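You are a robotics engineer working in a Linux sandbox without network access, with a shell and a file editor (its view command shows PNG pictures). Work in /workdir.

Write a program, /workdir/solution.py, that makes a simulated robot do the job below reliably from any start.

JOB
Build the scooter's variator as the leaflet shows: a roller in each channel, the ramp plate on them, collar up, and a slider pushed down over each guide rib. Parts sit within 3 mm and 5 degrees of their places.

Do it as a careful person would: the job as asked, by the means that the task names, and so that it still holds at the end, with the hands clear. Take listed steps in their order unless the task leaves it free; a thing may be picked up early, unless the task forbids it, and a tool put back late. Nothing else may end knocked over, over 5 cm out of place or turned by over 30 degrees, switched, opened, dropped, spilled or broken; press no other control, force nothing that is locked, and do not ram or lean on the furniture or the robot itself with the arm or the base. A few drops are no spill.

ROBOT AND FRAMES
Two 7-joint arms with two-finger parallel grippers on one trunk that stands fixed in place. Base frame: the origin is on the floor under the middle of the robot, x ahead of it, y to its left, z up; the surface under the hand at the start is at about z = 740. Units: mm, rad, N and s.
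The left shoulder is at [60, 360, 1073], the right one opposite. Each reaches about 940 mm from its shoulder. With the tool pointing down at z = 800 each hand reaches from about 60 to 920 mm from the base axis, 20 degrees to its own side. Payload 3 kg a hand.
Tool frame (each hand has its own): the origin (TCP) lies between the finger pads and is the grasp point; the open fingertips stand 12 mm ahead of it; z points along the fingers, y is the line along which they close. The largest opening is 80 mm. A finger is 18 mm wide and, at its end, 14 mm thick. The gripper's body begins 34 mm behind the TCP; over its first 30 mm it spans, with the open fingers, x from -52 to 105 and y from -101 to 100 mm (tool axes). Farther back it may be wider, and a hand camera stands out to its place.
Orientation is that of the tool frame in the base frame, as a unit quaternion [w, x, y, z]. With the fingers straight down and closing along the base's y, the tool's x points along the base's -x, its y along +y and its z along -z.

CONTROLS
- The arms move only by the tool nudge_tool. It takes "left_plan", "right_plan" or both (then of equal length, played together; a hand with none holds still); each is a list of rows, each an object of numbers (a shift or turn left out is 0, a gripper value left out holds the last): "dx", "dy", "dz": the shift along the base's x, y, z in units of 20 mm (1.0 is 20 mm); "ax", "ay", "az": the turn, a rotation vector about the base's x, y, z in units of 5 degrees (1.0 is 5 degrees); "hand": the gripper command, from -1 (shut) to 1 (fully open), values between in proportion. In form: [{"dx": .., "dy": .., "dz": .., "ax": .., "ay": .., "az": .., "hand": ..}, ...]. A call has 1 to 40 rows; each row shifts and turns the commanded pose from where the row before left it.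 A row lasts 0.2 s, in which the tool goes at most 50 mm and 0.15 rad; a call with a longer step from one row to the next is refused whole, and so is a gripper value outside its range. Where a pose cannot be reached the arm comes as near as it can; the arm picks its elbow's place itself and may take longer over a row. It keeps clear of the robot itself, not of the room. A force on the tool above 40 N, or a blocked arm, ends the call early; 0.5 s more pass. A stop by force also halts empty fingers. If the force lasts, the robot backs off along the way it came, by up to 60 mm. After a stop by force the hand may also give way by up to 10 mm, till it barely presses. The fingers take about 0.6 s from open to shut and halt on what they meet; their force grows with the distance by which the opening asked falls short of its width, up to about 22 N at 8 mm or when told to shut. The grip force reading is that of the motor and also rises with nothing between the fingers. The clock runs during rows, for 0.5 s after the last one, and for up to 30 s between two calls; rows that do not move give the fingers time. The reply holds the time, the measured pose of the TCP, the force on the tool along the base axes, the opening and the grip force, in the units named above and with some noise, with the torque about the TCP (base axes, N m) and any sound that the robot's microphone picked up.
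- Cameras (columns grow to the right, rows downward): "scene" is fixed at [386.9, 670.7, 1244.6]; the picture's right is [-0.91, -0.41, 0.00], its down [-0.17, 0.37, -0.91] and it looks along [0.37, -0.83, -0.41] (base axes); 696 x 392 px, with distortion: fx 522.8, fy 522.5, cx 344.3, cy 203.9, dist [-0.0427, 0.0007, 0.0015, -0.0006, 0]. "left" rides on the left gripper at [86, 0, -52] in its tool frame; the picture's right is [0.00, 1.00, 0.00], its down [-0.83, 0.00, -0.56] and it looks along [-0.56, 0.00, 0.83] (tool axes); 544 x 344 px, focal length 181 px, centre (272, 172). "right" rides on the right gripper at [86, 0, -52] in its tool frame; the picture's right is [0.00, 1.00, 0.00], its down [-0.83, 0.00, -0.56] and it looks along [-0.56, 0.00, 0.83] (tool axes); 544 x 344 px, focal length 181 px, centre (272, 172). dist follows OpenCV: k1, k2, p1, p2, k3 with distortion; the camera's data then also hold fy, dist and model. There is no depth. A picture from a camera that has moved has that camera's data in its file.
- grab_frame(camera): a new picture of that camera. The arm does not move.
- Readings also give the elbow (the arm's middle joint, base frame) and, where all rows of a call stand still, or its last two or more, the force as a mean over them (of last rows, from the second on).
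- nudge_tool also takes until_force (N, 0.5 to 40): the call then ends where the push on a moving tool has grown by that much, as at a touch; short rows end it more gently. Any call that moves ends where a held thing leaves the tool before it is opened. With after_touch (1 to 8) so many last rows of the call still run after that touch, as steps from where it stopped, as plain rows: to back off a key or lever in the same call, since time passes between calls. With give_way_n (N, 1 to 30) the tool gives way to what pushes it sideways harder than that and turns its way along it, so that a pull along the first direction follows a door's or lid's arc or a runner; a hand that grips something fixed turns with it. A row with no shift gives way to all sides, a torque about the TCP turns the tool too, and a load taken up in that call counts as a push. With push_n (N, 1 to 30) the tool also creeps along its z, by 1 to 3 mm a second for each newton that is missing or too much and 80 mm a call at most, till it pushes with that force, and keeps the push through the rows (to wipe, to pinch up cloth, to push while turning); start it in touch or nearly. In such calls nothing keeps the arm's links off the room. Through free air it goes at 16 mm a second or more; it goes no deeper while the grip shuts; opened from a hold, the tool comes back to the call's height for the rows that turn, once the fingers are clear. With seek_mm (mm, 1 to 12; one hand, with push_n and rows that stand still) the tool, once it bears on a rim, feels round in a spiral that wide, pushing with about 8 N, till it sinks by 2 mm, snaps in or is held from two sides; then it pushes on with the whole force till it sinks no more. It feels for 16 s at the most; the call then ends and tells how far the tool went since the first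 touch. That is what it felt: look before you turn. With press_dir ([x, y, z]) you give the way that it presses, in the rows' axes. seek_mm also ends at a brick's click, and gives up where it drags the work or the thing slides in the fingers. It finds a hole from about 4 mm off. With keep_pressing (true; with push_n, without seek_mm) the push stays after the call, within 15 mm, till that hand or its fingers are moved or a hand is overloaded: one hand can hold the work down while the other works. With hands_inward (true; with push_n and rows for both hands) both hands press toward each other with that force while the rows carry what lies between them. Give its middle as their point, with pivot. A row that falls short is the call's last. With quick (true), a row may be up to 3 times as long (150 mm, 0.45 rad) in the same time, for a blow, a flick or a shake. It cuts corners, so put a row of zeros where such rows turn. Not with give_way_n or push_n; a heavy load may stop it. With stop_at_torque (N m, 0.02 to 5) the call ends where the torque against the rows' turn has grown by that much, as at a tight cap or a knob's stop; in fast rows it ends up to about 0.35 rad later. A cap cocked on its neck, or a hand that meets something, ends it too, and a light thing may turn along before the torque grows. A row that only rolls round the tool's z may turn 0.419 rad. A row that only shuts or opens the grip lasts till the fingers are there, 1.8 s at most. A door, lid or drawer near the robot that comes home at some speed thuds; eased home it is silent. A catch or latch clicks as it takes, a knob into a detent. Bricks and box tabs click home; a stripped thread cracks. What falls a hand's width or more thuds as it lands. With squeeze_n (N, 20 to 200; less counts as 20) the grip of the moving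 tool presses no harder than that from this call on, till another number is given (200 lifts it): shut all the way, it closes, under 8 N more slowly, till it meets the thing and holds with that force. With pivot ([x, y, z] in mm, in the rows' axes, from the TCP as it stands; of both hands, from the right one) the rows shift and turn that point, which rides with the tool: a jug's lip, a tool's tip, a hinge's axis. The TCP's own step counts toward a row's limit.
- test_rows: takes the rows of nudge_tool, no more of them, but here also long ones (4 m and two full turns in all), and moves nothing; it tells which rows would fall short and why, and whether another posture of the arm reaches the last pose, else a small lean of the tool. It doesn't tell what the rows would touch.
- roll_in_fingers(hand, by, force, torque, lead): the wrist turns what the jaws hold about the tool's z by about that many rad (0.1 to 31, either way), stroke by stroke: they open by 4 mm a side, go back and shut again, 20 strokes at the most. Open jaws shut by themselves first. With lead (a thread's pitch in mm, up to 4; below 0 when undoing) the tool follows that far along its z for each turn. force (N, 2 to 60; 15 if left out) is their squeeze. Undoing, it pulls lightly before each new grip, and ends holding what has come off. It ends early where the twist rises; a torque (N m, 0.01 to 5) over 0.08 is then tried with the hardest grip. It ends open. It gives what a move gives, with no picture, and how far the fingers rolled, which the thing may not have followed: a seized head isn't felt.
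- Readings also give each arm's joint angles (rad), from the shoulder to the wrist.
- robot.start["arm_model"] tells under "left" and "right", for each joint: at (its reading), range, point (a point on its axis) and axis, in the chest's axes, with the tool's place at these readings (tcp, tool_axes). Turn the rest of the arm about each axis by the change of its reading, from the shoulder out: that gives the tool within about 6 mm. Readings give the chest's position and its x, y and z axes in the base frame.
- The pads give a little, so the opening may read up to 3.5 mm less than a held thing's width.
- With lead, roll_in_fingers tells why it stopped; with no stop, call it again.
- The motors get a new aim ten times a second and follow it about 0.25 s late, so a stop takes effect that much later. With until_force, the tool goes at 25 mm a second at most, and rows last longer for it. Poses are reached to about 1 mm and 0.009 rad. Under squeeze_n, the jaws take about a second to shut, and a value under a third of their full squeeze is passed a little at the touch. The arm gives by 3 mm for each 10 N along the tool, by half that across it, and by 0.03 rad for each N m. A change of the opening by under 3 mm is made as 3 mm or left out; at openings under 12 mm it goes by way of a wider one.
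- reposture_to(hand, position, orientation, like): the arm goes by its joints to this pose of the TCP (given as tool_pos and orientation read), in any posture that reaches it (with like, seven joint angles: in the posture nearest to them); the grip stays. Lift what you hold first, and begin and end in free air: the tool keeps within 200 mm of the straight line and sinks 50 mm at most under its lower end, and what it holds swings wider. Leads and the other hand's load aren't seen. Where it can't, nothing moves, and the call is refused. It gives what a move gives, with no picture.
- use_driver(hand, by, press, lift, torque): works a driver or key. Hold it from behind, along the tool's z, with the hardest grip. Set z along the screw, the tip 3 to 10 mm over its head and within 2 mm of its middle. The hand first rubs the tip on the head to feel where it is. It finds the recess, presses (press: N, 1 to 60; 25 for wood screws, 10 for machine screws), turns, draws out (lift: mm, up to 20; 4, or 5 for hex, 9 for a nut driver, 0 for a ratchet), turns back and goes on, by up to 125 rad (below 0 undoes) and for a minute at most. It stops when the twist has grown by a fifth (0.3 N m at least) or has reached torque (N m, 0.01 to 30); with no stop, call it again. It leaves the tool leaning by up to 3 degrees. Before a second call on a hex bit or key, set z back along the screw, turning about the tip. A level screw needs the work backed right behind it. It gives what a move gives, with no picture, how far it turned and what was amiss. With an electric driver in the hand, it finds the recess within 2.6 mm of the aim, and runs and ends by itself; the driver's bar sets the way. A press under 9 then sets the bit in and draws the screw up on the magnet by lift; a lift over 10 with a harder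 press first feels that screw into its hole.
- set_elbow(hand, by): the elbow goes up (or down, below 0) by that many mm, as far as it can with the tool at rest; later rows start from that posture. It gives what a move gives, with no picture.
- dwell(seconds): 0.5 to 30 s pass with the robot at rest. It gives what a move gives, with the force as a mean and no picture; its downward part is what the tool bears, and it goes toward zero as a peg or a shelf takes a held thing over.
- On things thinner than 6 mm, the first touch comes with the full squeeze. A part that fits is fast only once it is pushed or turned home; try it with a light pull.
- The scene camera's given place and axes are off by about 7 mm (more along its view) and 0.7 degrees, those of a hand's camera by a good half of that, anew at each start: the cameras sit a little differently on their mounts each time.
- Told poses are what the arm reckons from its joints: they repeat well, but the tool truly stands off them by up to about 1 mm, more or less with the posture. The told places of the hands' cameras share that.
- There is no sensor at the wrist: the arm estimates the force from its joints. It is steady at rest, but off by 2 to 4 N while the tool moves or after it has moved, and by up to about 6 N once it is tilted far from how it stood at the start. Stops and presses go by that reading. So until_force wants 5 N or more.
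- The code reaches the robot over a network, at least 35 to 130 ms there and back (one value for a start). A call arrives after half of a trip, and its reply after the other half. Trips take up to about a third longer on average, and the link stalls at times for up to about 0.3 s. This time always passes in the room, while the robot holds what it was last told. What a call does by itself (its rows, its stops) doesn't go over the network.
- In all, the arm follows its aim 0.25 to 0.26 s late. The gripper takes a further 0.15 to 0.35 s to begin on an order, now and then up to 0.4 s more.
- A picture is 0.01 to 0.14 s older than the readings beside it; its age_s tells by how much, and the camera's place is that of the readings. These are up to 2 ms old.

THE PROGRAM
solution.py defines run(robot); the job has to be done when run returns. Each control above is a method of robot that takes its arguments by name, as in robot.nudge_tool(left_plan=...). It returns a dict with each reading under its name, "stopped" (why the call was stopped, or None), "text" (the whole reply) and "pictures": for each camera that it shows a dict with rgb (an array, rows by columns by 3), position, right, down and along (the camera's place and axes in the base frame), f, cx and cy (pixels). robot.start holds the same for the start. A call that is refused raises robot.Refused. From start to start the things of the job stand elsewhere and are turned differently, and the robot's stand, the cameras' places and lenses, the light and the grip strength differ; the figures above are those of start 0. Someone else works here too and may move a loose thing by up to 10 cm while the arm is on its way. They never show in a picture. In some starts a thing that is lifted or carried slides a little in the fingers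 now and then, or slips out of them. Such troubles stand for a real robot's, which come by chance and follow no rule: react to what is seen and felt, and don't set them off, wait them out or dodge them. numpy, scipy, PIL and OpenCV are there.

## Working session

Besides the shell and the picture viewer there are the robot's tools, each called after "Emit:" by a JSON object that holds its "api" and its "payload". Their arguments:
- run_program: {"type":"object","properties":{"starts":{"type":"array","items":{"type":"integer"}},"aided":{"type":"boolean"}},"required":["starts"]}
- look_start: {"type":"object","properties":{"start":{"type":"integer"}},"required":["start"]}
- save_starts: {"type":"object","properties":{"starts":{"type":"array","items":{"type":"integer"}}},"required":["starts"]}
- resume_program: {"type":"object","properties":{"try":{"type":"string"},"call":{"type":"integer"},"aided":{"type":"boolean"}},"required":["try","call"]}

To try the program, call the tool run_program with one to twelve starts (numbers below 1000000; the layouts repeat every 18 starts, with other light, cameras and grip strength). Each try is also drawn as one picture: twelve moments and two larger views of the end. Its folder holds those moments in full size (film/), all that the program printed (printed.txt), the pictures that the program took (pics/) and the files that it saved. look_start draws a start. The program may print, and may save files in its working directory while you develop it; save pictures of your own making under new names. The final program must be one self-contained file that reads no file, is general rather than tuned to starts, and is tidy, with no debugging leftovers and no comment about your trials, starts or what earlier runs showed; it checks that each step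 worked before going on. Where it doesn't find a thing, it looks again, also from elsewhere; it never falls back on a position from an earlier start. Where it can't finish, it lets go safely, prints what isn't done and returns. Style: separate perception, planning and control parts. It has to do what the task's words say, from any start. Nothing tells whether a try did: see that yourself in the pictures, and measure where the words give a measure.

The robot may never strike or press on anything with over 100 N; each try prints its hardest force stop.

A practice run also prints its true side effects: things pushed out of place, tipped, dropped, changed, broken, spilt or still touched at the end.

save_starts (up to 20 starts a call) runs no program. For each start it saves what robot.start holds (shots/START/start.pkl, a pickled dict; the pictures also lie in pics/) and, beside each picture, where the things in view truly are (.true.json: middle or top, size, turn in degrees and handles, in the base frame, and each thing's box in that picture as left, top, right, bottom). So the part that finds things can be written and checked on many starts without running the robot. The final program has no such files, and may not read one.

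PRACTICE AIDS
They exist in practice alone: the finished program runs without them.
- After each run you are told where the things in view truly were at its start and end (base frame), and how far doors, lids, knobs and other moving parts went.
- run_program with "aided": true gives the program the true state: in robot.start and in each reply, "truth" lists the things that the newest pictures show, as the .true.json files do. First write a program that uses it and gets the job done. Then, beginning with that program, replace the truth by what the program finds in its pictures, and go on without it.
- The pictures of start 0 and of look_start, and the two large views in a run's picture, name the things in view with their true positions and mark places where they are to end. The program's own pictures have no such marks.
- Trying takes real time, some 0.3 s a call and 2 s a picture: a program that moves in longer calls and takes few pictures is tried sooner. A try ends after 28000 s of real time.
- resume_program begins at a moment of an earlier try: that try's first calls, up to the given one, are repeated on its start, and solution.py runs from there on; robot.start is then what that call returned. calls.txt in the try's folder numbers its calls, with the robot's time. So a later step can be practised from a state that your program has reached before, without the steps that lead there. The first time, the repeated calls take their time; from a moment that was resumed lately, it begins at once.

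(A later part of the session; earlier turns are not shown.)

View /workdir/pics/a.png

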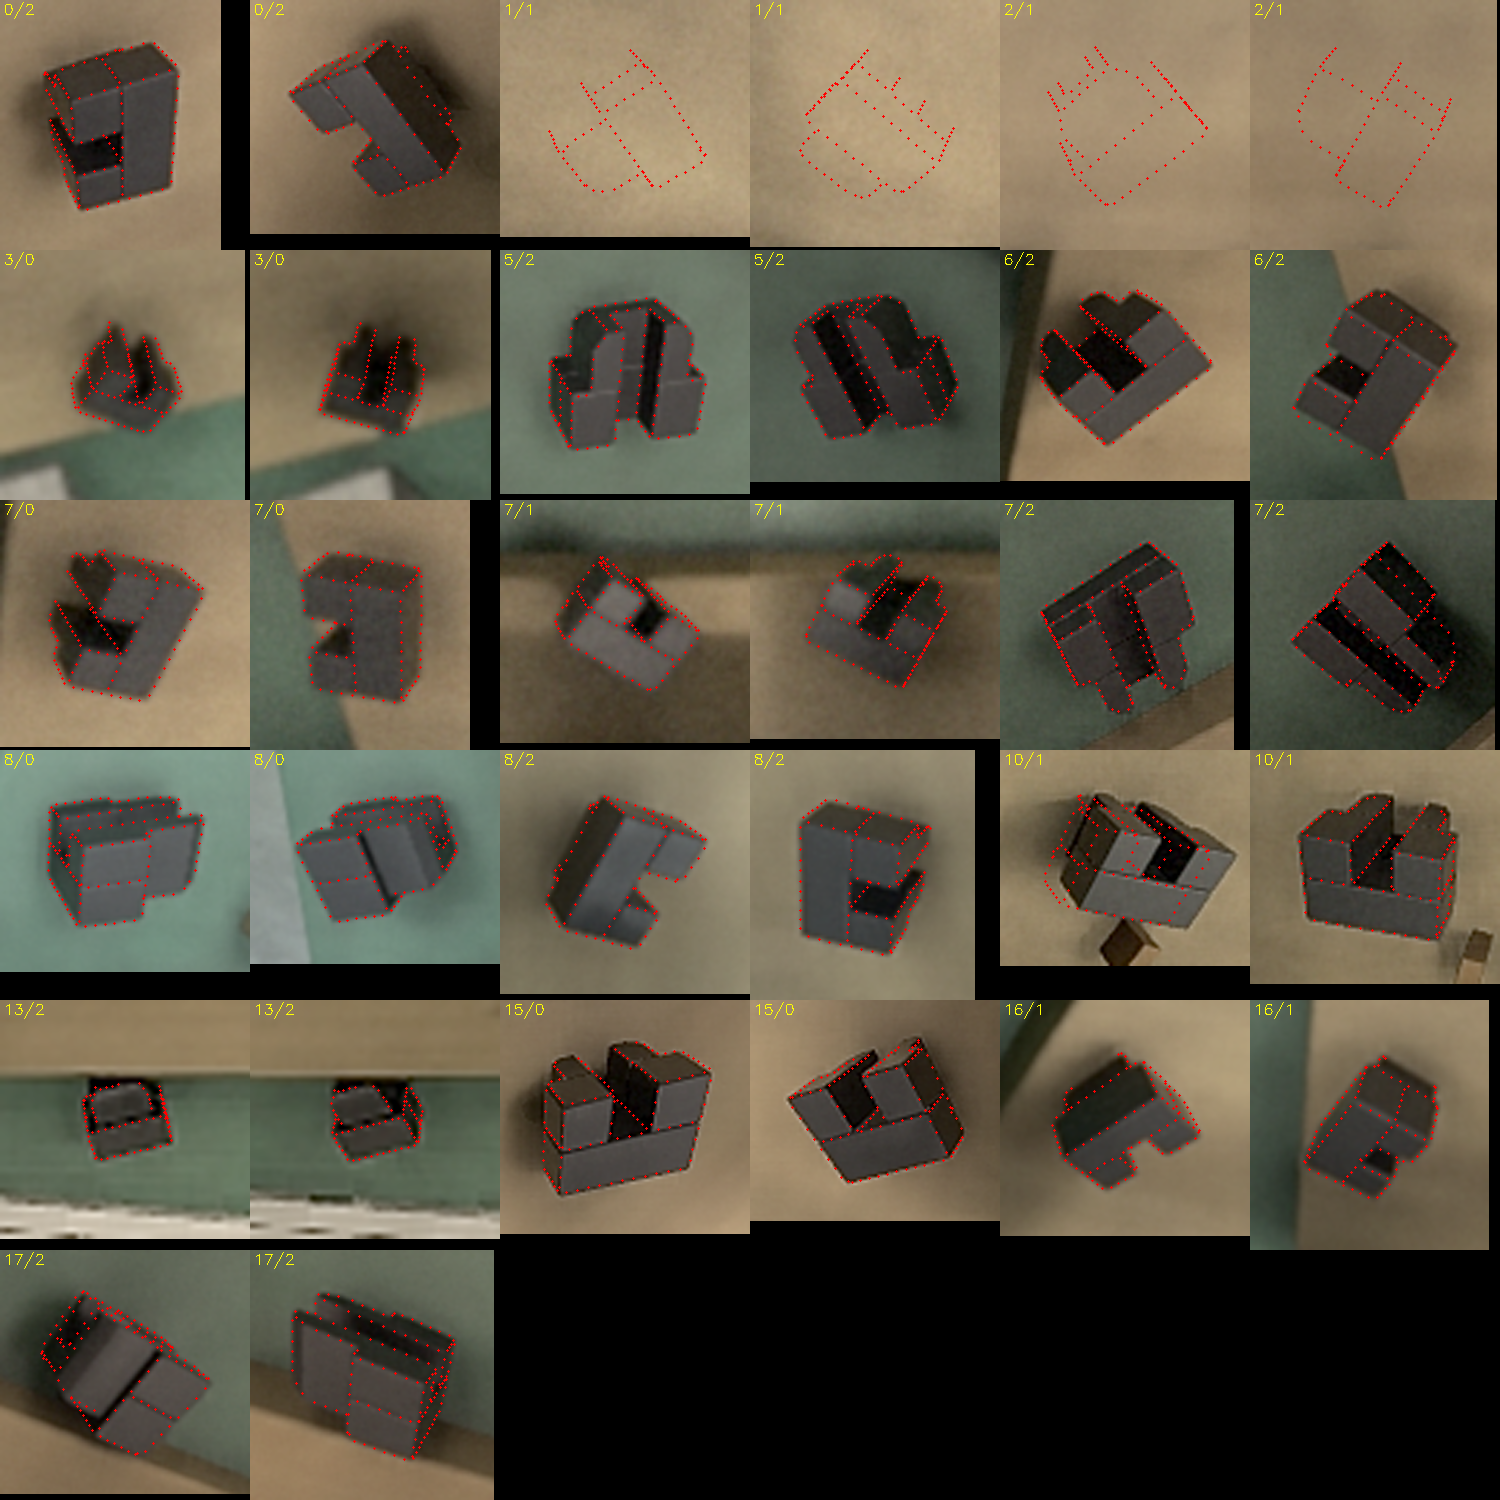

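```bash
cd /workdir; ls; wc -l src/*.py dev/*.py; cat src/00_head.py src/10_shapes.py
```

```text
dev
pics
runs
shots
solution.py
src
start0
    83 src/00_head.py
   221 src/10_shapes.py
   203 src/20_vision.py
   104 src/30_finding.py
   196 src/50_planning.py
   114 src/55_routes.py
    91 src/70_control.py
    47 dev/ba.py
    32 dev/ba2.py
    54 dev/base.py
    32 dev/e1.py
    32 dev/e2.py
    34 dev/e3.py
    29 dev/e4.py
    27 dev/e5.py
    13 dev/e6.py
   104 dev/e7.py
    37 dev/e8.py
    85 dev/efit.py
    16 dev/fitf.py
    34 dev/fitf2.py
    37 dev/fitp.py
    22 dev/fitp2.py
    33 dev/fitq.py
    27 dev/fits.py
     8 dev/geo.py
    37 dev/hook.py
    48 dev/lib.py
    17 dev/mont.py
    21 dev/rect.py
    22 dev/t.py
    17 dev/t2.py
    31 dev/t3.py
    13 dev/t4.py
    17 dev/t5.py
    17 dev/t6.py
    18 dev/t7.py
     3 dev/v.py
  1976 total
"""Builds a scooter's variator: six rollers, the ramp plate and three guide sliders.

The file has five parts: the shapes of things, perception, planning, control, and the job.
Lengths are in mm and angles in degrees; a pose is a 4 x 4 matrix in the robot's base frame.
"""
import functools
import itertools
from dataclasses import dataclass

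import cv2
import numpy as np
from scipy.spatial import ConvexHull
from scipy.spatial.transform import Rotation

SIDES = ("left", "right")
UP = np.array([0.0, 0.0, 1.0])


class Setback(Exception):
    """A step did not work; the job takes stock and tries again."""


def turn(axis, degrees):
    """The pose that turns about "x", "y" or "z"."""
    out = np.eye(4)
    out[:3, :3] = Rotation.from_euler(axis, degrees, degrees=True).as_matrix()
    return out


def shift(x=0.0, y=0.0, z=0.0):
    out = np.eye(4)
    out[:3, 3] = x, y, z
    return out


def inverse(pose):
    out = np.zeros_like(pose)
    out[..., :3, :3] = np.swapaxes(pose[..., :3, :3], -1, -2)
    out[..., :3, 3] = -np.einsum("...ji,...j->...i", pose[..., :3, :3], pose[..., :3, 3])
    out[..., 3, 3] = 1
    return out


def apply(pose, points):
    return np.asarray(points, float) @ pose[:3, :3].T + pose[:3, 3]


def moved_to(pose, position):
    out = pose.copy()
    out[:3, 3] = position
    return out


def twisted(pose, rotation_vector):
    """The pose turned about its own origin by a rotation vector (rad, base axes)."""
    out = pose.copy()
    out[:3, :3] = Rotation.from_rotvec(rotation_vector).as_matrix() @ pose[:3, :3]
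    return out


def rotation_between(start, end):
    return Rotation.from_matrix(end[:3, :3] @ start[:3, :3].T).as_rotvec()


def unit(vectors):
    return vectors / (np.linalg.norm(vectors, axis=-1, keepdims=True) + 1e-12)


def angle_between(a, b):
    return np.degrees(np.arccos(np.clip(unit(a) @ unit(b), -1, 1)))


def yaw_of(pose):
    return np.degrees(np.arctan2(pose[1, 0], pose[0, 0]))


def wrapped(angle, period=360.0):
    return (angle + period / 2) % period - period / 2


def apart(a, b):
    """The level distance between two points."""
    return float(np.hypot(a[0] - b[0], a[1] - b[1]))


# --------------------------------------------------------------------------------------
# Shapes
# --------------------------------------------------------------------------------------

def ring_points(radius, z, count=24, start=0.0, end=360.0):
    angles = np.radians(np.linspace(start, end, count, endpoint=end - start < 360))
    return np.stack([radius * np.cos(angles), radius * np.sin(angles), np.full(count, z)], 1)


def box_corners(xs, ys, zs):
    return np.array(list(itertools.product(xs, ys, zs)), float)


class Shape:
    """A thing's edges, as sample points with directions, and its bulk, as convex solids."""

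    def __init__(self, spacing):
        self.spacing = spacing
        self.points, self.directions, self.lengths = np.zeros((0, 3)), np.zeros((0, 3)), np.zeros(0)
        self.corners, self.planes = [], []

    def _add(self, points, directions, length):
        self.points = np.vstack([self.points, points])
        self.directions = np.vstack([self.directions, directions])
        self.lengths = np.append(self.lengths, np.full(len(points), length / len(points)))

    def add_lines(self, *corners, at=np.eye(4)):
        corners = apply(at, corners)
        for a, b in zip(corners, corners[1:]):
            length = np.linalg.norm(b - a)
            count = max(1, round(length / self.spacing))
            self._add(a + np.outer((np.arange(count) + 0.7) / (count + 0.4), b - a),
                      np.tile(unit(b - a), (count, 1)), length)

    def add_arc(self, radius, z, start=0.0, end=360.0, at=np.eye(4)):
        length = radius * np.radians(end - start)
        points = ring_points(radius, z, max(3, round(length / self.spacing)), start, end)
        self._add(apply(at, points), unit(np.cross(UP, points)) @ at[:3, :3].T, length)

    def add_solid(self, corners, at=np.eye(4)):
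        corners = apply(at, corners)
        self.corners.append(corners)
        self.planes.append(np.unique(np.round(ConvexHull(corners).equations, 5), axis=0))

    def add_cylinder(self, radius, bottom, top, at=np.eye(4)):
        self.add_solid(np.vstack([ring_points(radius, bottom), ring_points(radius, top)]), at)

    def edges(self, eye):
        return self.points, self.directions, self.lengths

    def blocks(self, points, eye, skin=0.25):
        """Which lines of sight, from the eye to these points, pass through the bulk."""
        blocked = np.zeros(len(points), bool)
        for planes in self.planes:
            depth = points @ planes[:, :3].T + planes[:, 3] + skin
            slope = (eye - points) @ planes[:, :3].T + 1e-9
            crossing = -depth / slope
            blocked |= np.where(slope < 0, crossing, 0).max(1) < np.where(slope > 0, crossing, 1).min(1)
        return blocked


class RollerShape(Shape):
    """A cylinder along y, whose outline depends on where it is seen from."""

    def __init__(self):
        super().__init__(1.8)
        lying = turn("x", 90)
        for s in (-1, 1):
            self.add_arc(ROLLER_RADIUS - 0.2, s * (ROLLER_LENGTH / 2 - 0.3), at=lying)
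            self.add_arc(ROLLER_CORE, s * (ROLLER_LENGTH / 2 - 0.1), at=lying)
        self.add_cylinder(ROLLER_RADIUS - 0.2, 0.2 - ROLLER_LENGTH / 2, ROLLER_LENGTH / 2 - 0.2, lying)

    def edges(self, eye):
        flank = np.arctan2(eye[2], eye[0]) + np.array([-1, 1]) * np.arccos(
            min(1.0, ROLLER_RADIUS / (np.hypot(eye[0], eye[2]) + 1e-6)))
        points = [(ROLLER_RADIUS * np.cos(a), y, ROLLER_RADIUS * np.sin(a))
                  for a in flank for y in np.linspace(-5.4, 5.4, 7)]
        return (np.vstack([self.points, points]), np.vstack([self.directions, [(0, 1, 0)] * 14]),
                np.append(self.lengths, [2.0] * 14))


# The pulley's origin is on its axis, level with the board; its ribs are at 0, 120 and 240 degrees.
CHANNEL_FLOOR, CHANNEL_TOP, CHANNEL_HALF_WIDTH = 34.7, 43.55, 7.7
HUB_TOP, RIM_TOP, POST_TOP, RIB_TOP = 49.4, 55.0, 66.0, 67.0
PULLEY_RADIUS, RIM_INSIDE, RIM_OUTSIDE = 54.2, 46.1, 50.05
ROLLER_RADIUS, ROLLER_LENGTH, ROLLER_CORE = 9.0, 14.0, 6.6
PLATE_RADIUS, PLATE_THICKNESS, COLLAR_RADIUS, COLLAR_TOP = 45.1, 3.0, 14.05, 14.6
BOARD_SIZE, BOARD_THICKNESS = (540.0, 300.0), 14.0
CRADLE_HEIGHT, PLATE_STAND_HEIGHT = 14.0, 10.0
PLATE_SEAT = CHANNEL_FLOOR + 2 * ROLLER_RADIUS
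ROLLER_SEATS = [turn("z", a) @ shift(26.4, 0, CHANNEL_FLOOR + ROLLER_RADIUS) for a in range(30, 360, 60)]
SLIDER_SEATS = [turn("z", a) @ shift(38.3, 0, PLATE_SEAT + PLATE_THICKNESS) for a in (0, 120, 240)]


def pulley_shape():
    shape = Shape(3.0)
    for radius, z in ((RIM_OUTSIDE, RIM_TOP), (RIM_INSIDE, RIM_TOP), (PULLEY_RADIUS, 32.8),
                      (16.9, HUB_TOP), (12.75, HUB_TOP), (5.0, POST_TOP), (7.0, POST_TOP - 2.1)):
        shape.add_arc(radius, z)
    shape.add_cylinder(PULLEY_RADIUS, 30, 32.8)
    shape.add_cylinder(RIM_OUTSIDE, 22, CHANNEL_FLOOR)
    shape.add_cylinder(16.9, 22, HUB_TOP)
    shape.add_solid(np.vstack([ring_points(7, 40), ring_points(7, POST_TOP - 2.1), ring_points(5, POST_TOP)]))
    for start in range(0, 360, 15):
        shape.add_solid(np.vstack([ring_points(r, z, 2, start - 1, start + 16)
                                   for r in (RIM_INSIDE + 0.3, RIM_OUTSIDE) for z in (30, RIM_TOP)]))
    for angle in range(30, 360, 60):
        at, half = turn("z", angle), CHANNEL_HALF_WIDTH
        for y in (-half, half):
            shape.add_lines((17, y, CHANNEL_TOP), (38, y, CHANNEL_TOP), at=at)
            shape.add_lines((17, y, CHANNEL_FLOOR), (30.15, y, CHANNEL_FLOOR), (45.5, y, 47.6), at=at)
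        shape.add_lines((30.15, -half, CHANNEL_FLOOR), (30.15, half, CHANNEL_FLOOR), at=at)
        shape.add_arc(RIM_INSIDE, 48.0, angle - 7, angle + 7)
        shape.add_arc(RIM_INSIDE, CHANNEL_TOP, angle + 13, angle + 47)
        shape.add_solid(box_corners((30.15, 46), (-half, half), [CHANNEL_FLOOR]).tolist()
                        + [(46, -half, 48), (46, half, 48)], at)
        shape.add_solid([(x, y, z) for x, y in ((2 * half, 0), (45.7, -17.5), (45.7, 17.5))
                         for z in (30, CHANNEL_TOP)], turn("z", angle + 30))
    for angle in (0, 120, 240):
        at = turn("z", angle)
        for s in (-1, 1):
            shape.add_lines((39.1, 2.05 * s, CHANNEL_TOP), (39.1, 2.05 * s, 61.5), (39.1, 0.68 * s, RIB_TOP),
                            (47.1, 0.68 * s, RIB_TOP), (47.1, 2.05 * s, 61.5), (47.1, 2.05 * s, RIM_TOP), at=at)
        shape.add_solid(np.vstack([box_corners((39.1, 47.1), (-2.05, 2.05), (40, 61.5)),
                                   box_corners((39.1, 47.1), (-0.68, 0.68), [RIB_TOP])]), at)
    return shape


def plate_shape():
    """The origin is in the middle of the underside; the notches are at 0, 120 and 240 degrees."""
    shape, top = Shape(2.0), PLATE_THICKNESS
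    for radius, z in ((COLLAR_RADIUS, COLLAR_TOP), (7.5, COLLAR_TOP), (COLLAR_RADIUS, 4.4)):
        shape.add_arc(radius, z)
    shape.add_cylinder(COLLAR_RADIUS, 0, COLLAR_TOP)
    for angle in (0, 120, 240):
        at = turn("z", angle)
        shape.add_arc(PLATE_RADIUS, top, angle + 11, angle + 109)
        shape.add_lines((44.4, -6.65, top), (33.45, -6.65, top), (33.45, 6.65, top), (44.4, 6.65, top), at=at)
        shape.add_solid(box_corners((0, 33.45), (-7.5, 7.5), (0, top)), at)
        shape.add_solid(np.vstack([np.vstack([ring_points(PLATE_RADIUS, z, 12, 8.5, 111.5), (3.84, 6.65, z)])
                                   for z in (0, top)]), at)
    return shape


def slider_shape():
    """The origin is in the middle; the wide head is up and the slot opens toward x."""
    def outline(back, half, z):
        return [(back, -half, z), (6, -half, z), (6, -2.5, z), (0.2, -2.5, z),
                (0.2, 2.5, z), (6, 2.5, z), (6, half, z), (back, half, z), (back, -half, z)]

    shape = Shape(1.5)
    top, neck = outline(-6, 8.45, 8.5), outline(-6, 8.45, -0.1)
    foot, ankle, sole = outline(-4, 6, -0.1), outline(-4, 6, -6.1), outline(-2.5, 4.3, -8.5)
    shape.add_lines(*top)
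    shape.add_lines(*sole)
    shape.add_lines(neck[6], neck[7], neck[0], neck[1])
    for i in (1, 6):
        shape.add_lines(neck[i], foot[i])
    for i in (0, 1, 6, 7):
        shape.add_lines(top[i], neck[i])
        shape.add_lines(foot[i], ankle[i], sole[i])
    for i in (2, 3, 4, 5):
        shape.add_lines(top[i], sole[i])
    for i, s in ((3, -1), (4, 1)):
        shape.add_lines(top[i], (0.2, 8.45 * s, 8.5), (0.2, 8.45 * s, -0.1))
    shape.add_solid(box_corners((-6, 0.2), (-8.45, 8.45), (-0.1, 8.5)))
    shape.add_solid(np.vstack([box_corners((-4, 0.2), (-6, 6), (-6.1, 8)),
                               box_corners((-2.5, 0.2), (-4.3, 4.3), [-8.5])]))
    for s in (-1, 1):
        shape.add_solid(box_corners((-6, 6), (2.5 * s, 8.45 * s), (-0.1, 8.5)))
        shape.add_solid(np.vstack([box_corners((-4, 6), (2.5 * s, 6 * s), (-6.1, 8)),
                                   box_corners((-2.5, 6), (2.5 * s, 4.3 * s), [-8.5])]))
    return shape


def board_shape():
    """The origin is in the middle of the top face."""
    shape, (x, y) = Shape(10.0), np.array(BOARD_SIZE) / 2
    shape.add_lines((-x, -y, 0), (x, -y, 0), (x, y, 0), (-x, y, 0), (-x, -y, 0))
    shape.add_solid(box_corners((-x, x), (-y, y), (-BOARD_THICKNESS, 0)))
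    return shape


def cradle_shape():
    """The block that a roller rests on, in the frame of that roller."""
    shape = Shape(2.0)
    shape.add_solid(box_corners((-9.8, 9.8), (-6, 6), (-CRADLE_HEIGHT, -6)))
    return shape


FINGER_LINES = (((8.3, 0.5, 9.5), (8.3, 13.5, 9.71)), ((8.5, 14.45, 9.0), (8.7, 14.53, -5.5)),
                ((8.5, 9.6, 9.0), (8.7, 9.44, -5.4)), ((-8.7, 0.4, -5.65), (-8.7, 8.5, -6.08)),
                ((8.9, 15.51, -6.12), (10.4, 25.48, -23.32), (10.4, 25.23, -33.7)),
                ((-8.7, 7.83, -6.2), (-10.2, 16.57, -21.14), (-10.4, 11.7, -24.4), (-10.4, 11.7, -28.5)),
                ((8.9, 8.05, -6.43), (10.4, 17.46, -23.07)),
                ((10.4, 16.5, -23.35), (10.4, 11.6, -23.3), (10.4, 11.43, -33.7)))


def finger_shape(gap):
    """Both fingers, in the tool frame."""
    shape = Shape(2.0)
    for s in (-1, 1):
        at = shift(y=s * gap / 2) @ np.diag([1.0, s, 1, 1])
        for line in FINGER_LINES:
            shape.add_lines(*line, at=at)
        shape.add_solid(np.vstack([box_corners((-8.8, 8.8), (0, 14.6), (-6, 9.5)),
                                   box_corners((-6, 6), (0, 14.6), [12])]), at)
        shape.add_solid(np.vstack([box_corners((-9, 9), (8, 15.5), [-6]),
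                                   box_corners((-10.5, 10.5), (11.5, 25.5), (-23, -40))]), at)
    return shape


PULLEY, PLATE, ROLLER, SLIDER = pulley_shape(), plate_shape(), RollerShape(), slider_shape()
BOARD, CRADLE = board_shape(), cradle_shape()

# The ways a part can rest on a level surface: its turn, and the height of its origin.
SLIDER_RESTS = [shift(z=8.5), shift(z=6) @ turn("y", -90), shift(z=6) @ turn("y", 90),
                shift(z=8.5) @ turn("x", 90), shift(z=8.5) @ turn("x", -90), shift(z=8.5) @ turn("x", 180)]
ROLLER_RESTS = [shift(z=ROLLER_RADIUS), shift(z=ROLLER_LENGTH / 2) @ turn("x", 90)]
```

```bash
cd /workdir; cat src/20_vision.py src/30_finding.py
```

```text
# --------------------------------------------------------------------------------------
# Perception: cameras and the fitting of shapes to pictures
# --------------------------------------------------------------------------------------

NOMINAL_MOUNT = shift(86.4, 0, -52.4) @ turn("y", -34.27) @ turn("z", 90)
HAND_ROW = 326
FIXED = 1e-3


class View:
    """A picture of a hand camera, with the tool's pose and the opening at that moment."""

    def __init__(self, picture, tool, gap, mount):
        self.rgb = np.asarray(picture["rgb"])
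        self.smooth = cv2.GaussianBlur(self.rgb.astype(np.float32), (0, 0), 0.6)
        self.focal, self.centre = picture["f"], np.array([picture["cx"], picture["cy"]])
        self.tool, self.gap, self.mount = tool, gap, mount
        self.fingers = finger_shape(gap)

    @property
    def camera(self):
        return self.tool @ self.mount

    @property
    def eye(self):
        return self.camera[:3, 3]

    def project(self, points):
        local = apply(inverse(self.camera), points)
        return self.centre + self.focal * local[..., :2] / np.maximum(local[..., 2:], 1e-3)

    def rays(self, pixels):
        flat = (np.asarray(pixels, float) - self.centre) / self.focal
        return np.concatenate([flat, np.ones_like(flat[..., :1])], -1) @ self.camera[:3, :3].T

    def on_level(self, pixels, z):
        """Where the rays through these pixels meet the height z."""
        rays = self.rays(pixels)
        return self.eye + rays * (z - self.eye[2]) / np.minimum(rays[..., 2:], -1e-6)

    def inside(self, pixels, border=3):
        return ((pixels[..., 0] > border) & (pixels[..., 0] < self.rgb.shape[1] - border)
                & (pixels[..., 1] > border) & (pixels[..., 1] < HAND_ROW))

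    def hidden(self, points, blockers):
        """Which points lie outside the picture, or behind the fingers or a (shape, pose) of blockers."""
        out = ~self.inside(self.project(points))
        for shape, pose in [(self.fingers, self.tool), *blockers]:
            back = inverse(pose)
            out |= shape.blocks(apply(back, points), apply(back, self.eye), skin=-0.6)
        return out

    def cover(self, things, grow=0):
        """The pixels that these (shape, pose) pairs fill."""
        mask = np.zeros(self.rgb.shape[:2], np.uint8)
        for shape, pose in things:
            for corners in shape.corners:
                corners = apply(pose, corners)
                if ((corners - self.eye) @ self.camera[:3, 2]).min() > 5:
                    outline = cv2.convexHull(np.int32((self.project(corners) - 0.5) * 16))
                    cv2.fillConvexPoly(mask, outline, 1, shift=4)
        return cv2.dilate(mask, np.ones((2 * grow + 1,) * 2, np.uint8)) > 0

    def clear(self, things=(), grow=2):
        """The pixels that show neither the hand nor these things."""
        mask = ~self.cover([(self.fingers, self.tool), *things], grow)
        mask[HAND_ROW:] = False
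        return mask


def sample(image, pixels, interpolation=cv2.INTER_LINEAR):
    pixels = np.clip(pixels - 0.5, -9999, 9999).astype(np.float32)
    return cv2.remap(image, pixels[..., 0], pixels[..., 1], interpolation)


def seen_edges(view, shape, pose, blockers=()):
    """The shape's visible edge points: places, pixels, normals in the picture, lengths in pixels."""
    eye = apply(inverse(pose), view.eye)
    points, directions, lengths = shape.edges(eye)
    places = apply(pose, points)
    if blockers is None:
        keep = view.inside(view.project(places))
    else:
        keep = ~shape.blocks(points, eye) & ~view.hidden(places, blockers)
    places, directions = places[keep], directions[keep] @ pose[:3, :3].T
    pixels = view.project(places)
    along = (view.project(places + 0.05 * directions) - pixels) / 0.05
    return places, pixels, unit(along[:, ::-1] * [-1, 1]), lengths[keep] * np.linalg.norm(along, axis=1)


def edge_profiles(view, pixels, normals, span):
    """The strength of the colour step along each normal, in quarter pixels."""
    steps = np.arange(-span - 0.75, span + 0.76, 0.25)
    line = pixels[:, None] + steps[:, None] * normals[:, None]
    across = normals[:, None, ::-1] * [-1, 1]
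    colours = sum(sample(view.smooth, line + k * across, cv2.INTER_CUBIC) for k in (-0.8, 0, 0.8)) / 3
    return steps[2:-2], np.linalg.norm(colours[:, 4:] - colours[:, :-4], axis=2) / np.sqrt(3)


def nearest_edges(view, pixels, normals, span):
    """How far along each normal the likeliest edge lies, and how much to trust it (0 to 1)."""
    steps, strength = edge_profiles(view, pixels, normals, span)
    middle = strength[:, 1:-1]
    peaks = (middle >= strength[:, 2:]) & (middle > strength[:, :-2])
    merit = peaks * np.sqrt(middle) * np.exp(-0.5 * (steps[1:-1] / (0.6 * span)) ** 2)
    best, rows = merit.argmax(1) + 1, np.arange(len(pixels))
    before, peak, after = (strength[rows, best + k] for k in (-1, 0, 1))
    fine = np.clip(0.125 * (before - after) / (before - 2 * peak + after - 1e-9), -0.25, 0.25)
    return steps[best] + fine, (merit.max(1) > 0) * np.clip((peak - 2.5) / 9.0, 0, 1)


@dataclass
class Fit:
    pose: np.ndarray
    support: float      # the share of the visible edges that the pictures bear out
    length: float       # the length of those edges in pixels

    @property
    def merit(self):
        """Edges that are borne out count for a pose, and missing ones against it."""
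        return self.length * (1 - 0.35 / max(self.support, 1e-3))


def fit_shape(shape, guess, views, freedom, spans=(4, 3, 2, 1.5, 1.5), blockers=(), frame=np.eye(4),
              start=None):
    """Moves a shape till its edges lie on those in the pictures.

    freedom tells how far it may well be from the guess: three shifts along, and three turns about,
    the axes of frame. With blockers None, nothing counts as hidden.
    """
    pose = guess if start is None else start
    axes = frame[:3, :3]
    stiffness = 1 / np.r_[freedom[:3], np.radians(freedom[3:])] ** 2
    support = length = 0.0
    for span in spans:
        slopes, misses, trusts, lengths = [], [], [], []
        for view in views:
            places, pixels, normals, sizes = seen_edges(view, shape, pose, blockers)
            if not len(places):
                continue
            miss, trust = nearest_edges(view, pixels, normals, span)
            camera = view.camera[:3, :3]
            local = np.c_[view.focal * normals, -np.sum(normals * (pixels - view.centre), 1)]
            slope = (local / ((places - view.eye) @ camera[:, 2:])) @ camera.T
            slopes.append(np.c_[slope @ axes, np.cross(places - pose[:3, 3], slope) @ axes])
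            misses.append(miss)
            trusts.append(trust)
            lengths.append(sizes)
        if not slopes:
            return Fit(pose, 0.0, 0.0)
        slope, miss, trust, sizes = map(np.concatenate, (slopes, misses, trusts, lengths))
        strayed = np.r_[(pose[:3, 3] - guess[:3, 3]) @ axes, rotation_between(guess, pose) @ axes]
        step = np.zeros(6)
        for _ in range(6):
            weight = trust * np.minimum(sizes / 3, 1) / 0.5 ** 2
            weight = weight / (1 + ((miss - slope @ step) / (0.25 * span)) ** 2)
            step = np.linalg.solve(slope.T @ (slope * weight[:, None]) + np.diag(stiffness),
                                   slope.T @ (weight * miss) - stiffness * strayed)
        pose = shift(*(axes @ step[:3])) @ twisted(pose, axes @ step[3:])
        length = float(np.sum(sizes * trust * np.exp(-0.5 * ((miss - slope @ step) / 0.6) ** 2)))
        support = length / sizes.sum()
    return Fit(pose, support, length)


def search_shape(shape, guesses, views, reach, freedom, blockers=(), finalists=10):
    """The best fit among many guesses, each of which may be off by the reach across the level."""
    steps = np.linspace(-reach, reach, 2 * int(reach / 0.8) + 1)
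    offsets = box_corners(steps, steps, [0])
    scores = np.zeros((len(guesses), len(offsets)))
    for view in views:
        across, down = (cv2.Sobel(view.smooth, -1, *order, scale=1 / 8) for order in ((1, 0), (0, 1)))
        tensor = np.dstack([(a * b).mean(-1) for a, b in ((across, across), (across, down), (down, down))])
        tensor = cv2.GaussianBlur(tensor, (0, 0), 1.0)
        for score, guess in zip(scores, guesses):
            places, pixels, normals, sizes = seen_edges(view, shape, guess, blockers)
            if len(places):
                slides = view.project(guess[:3, 3] + offsets) - view.project(guess[:3, 3])
                xx, xy, yy = np.moveaxis(sample(tensor, pixels + slides[:, None]), -1, 0)
                (c, s) = normals.T
                lead = (xx - yy) * (c * c - s * s) + 4 * xy * c * s
                score += (np.clip(np.sqrt(np.maximum(lead, 0)) / 6, 0, 1) - 0.35) @ sizes
    fits = [fit_shape(shape, shift(*offsets[scores[i].argmax()]) @ guesses[i], views, freedom, (3, 2, 1.5, 1.5), blockers)
            for i in np.argsort(-scores.max(1))[:finalists]]
    return sorted(fits, key=lambda fit: -fit.merit)


def calibrate_mount(views):
    """The camera's true pose in the tool frame, from how the fingers appear at one opening."""
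    picture = dict(rgb=np.mean([v.rgb for v in views], 0), f=views[0].focal,
                   cx=views[0].centre[0], cy=views[0].centre[1])
    view = View(picture, np.eye(4), np.mean([v.gap for v in views]), NOMINAL_MOUNT)
    fingers = Shape(2.0)
    fingers.points = apply(inverse(NOMINAL_MOUNT), view.fingers.points)
    fingers.directions = view.fingers.directions @ NOMINAL_MOUNT[:3, :3]
    fingers.lengths = view.fingers.lengths
    fits = [fit_shape(fingers, NOMINAL_MOUNT, [view], (3, 3, 5, 0.5, 0.5, 0.8), (9, 6, 4, 3), None,
                      NOMINAL_MOUNT, NOMINAL_MOUNT @ shift(*offset))
            for offset in itertools.product((-2.5, 2.5), (-2.5, 2.5), (-5, 0, 5))]
    best = fit_shape(fingers, NOMINAL_MOUNT, [view], (3, 3, 5, 0.5, 0.5, 0.8), (3, 2, 1.5, 1.5), None,
                     NOMINAL_MOUNT, max(fits, key=lambda fit: fit.support).pose)
    return NOMINAL_MOUNT @ inverse(best.pose) @ NOMINAL_MOUNT, best.support


# --------------------------------------------------------------------------------------
# Perception: finding things by colour in several pictures at once
# --------------------------------------------------------------------------------------

BENCH_HEIGHT = 740.0
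WOOD_TONE = np.array([0.19, -0.36, 0.0])


def tones(view, board=None):
    """Per pixel the logarithms of red over green, blue over green and brightness, less the board's."""
    logs = np.log(view.smooth + 4)
    image = np.dstack([logs[..., 0] - logs[..., 1], logs[..., 2] - logs[..., 1], logs.mean(-1)])
    if board is not None:
        grid = box_corners(*(np.linspace(-0.48, 0.48, 25) * size for size in BOARD_SIZE), [0])
        pixels = view.project(apply(board, grid))
        found = image[tuple(pixels[view.inside(pixels)].astype(int).T[::-1])]
        found = found[np.linalg.norm((found - WOOD_TONE)[:, :2], axis=1) < 0.2]
        if len(found) > 10:
            return (image - np.median(found, 0)).astype(np.float32)
    return (image - WOOD_TONE - [0, 0, np.median(image[..., 2])]).astype(np.float32)


def ramp(values, zero, one):
    return np.clip((values - zero) / (one - zero), 0, 1)


def near_tone(image, red, blue, spread):
    return ramp(np.hypot(image[..., 0] - red, image[..., 1] - blue), 1.5 * spread, spread)


def is_wood(image):
    return near_tone(image, 0, 0, 0.12)


def is_bench(image):
    return near_tone(image, -0.36, 0.13, 0.08)


def is_grey(image):
    return near_tone(image, -0.14, 0.29, 0.09)


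def is_white(image):
    return is_grey(image) * ramp(image[..., 2], -0.1, 0.1)


def is_gold(image):
    return ramp(image[..., 1], -0.2, -0.35) * ramp(image[..., 0], -0.35, -0.2)


def is_green(image):
    return ramp(image[..., 0], -0.42, -0.56) * ramp(image[..., 1], 0.2, 0.1)


def disc(radius):
    return cv2.getStructuringElement(cv2.MORPH_ELLIPSE, (2 * int(radius) + 1,) * 2)


class Overview:
    """Several views laid over each other on a level grid, where each votes on what is there."""

    CELL = 1.5

    def __init__(self, views, board, centre, half_size):
        self.views, self.images = views, [tones(view, board) for view in views]
        axes = [np.arange(c - half, c + half, self.CELL) for c, half in zip(centre, half_size)]
        self.places = np.stack(np.meshgrid(*axes, indexing="ij"), -1)

    def vote(self, judge, heights, things=()):
        """The mean verdict on the points at these heights, of the views that show them past these things."""
        points = np.dstack([self.places, np.broadcast_to(heights, self.places.shape[:2])])
        total, weights = 0.0, 1e-3
        for view, image in zip(self.views, self.images):
            pixels = view.project(points)
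            shown = sample(view.clear(things).astype(np.float32), pixels) * view.inside(pixels)
            weight = shown * (200 / np.linalg.norm(points - view.eye, axis=-1)) ** 2
            layer = sample(image, pixels)
            layer[shown < 0.5] = 0
            total, weights = total + weight * judge(layer), weights + weight
        return (total / weights).astype(np.float32)

    def darkness(self, layer):
        """How much darker than its surroundings a small patch is."""
        return cv2.morphologyEx(layer[..., 2], cv2.MORPH_BLACKHAT, disc(19 / self.CELL))

    def peaks(self, votes, size, least):
        """The places, best first, where a patch of that size gets at least that mean vote."""
        kernel = disc(size / 2 / self.CELL).astype(np.float32)
        merit = cv2.filter2D(votes, -1, kernel / kernel.sum())
        merit = cv2.GaussianBlur(merit, (0, 0), size / 8 / self.CELL)
        found = []
        while merit.max() >= least and len(found) < 20:
            best = np.unravel_index(merit.argmax(), merit.shape)
            found.append((self.places[best], float(merit[best])))
            merit[np.linalg.norm(self.places - self.places[best], axis=-1) < size + 4] = 0
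        return found

    def patches(self, mask):
        """The places in each connected part of the mask, the largest first."""
        count, labels = cv2.connectedComponents(mask.astype(np.uint8))
        sizes = np.bincount(labels.ravel())
        return [self.places[labels == i] for i in 1 + np.argsort(-sizes[1:])[:40]]
```

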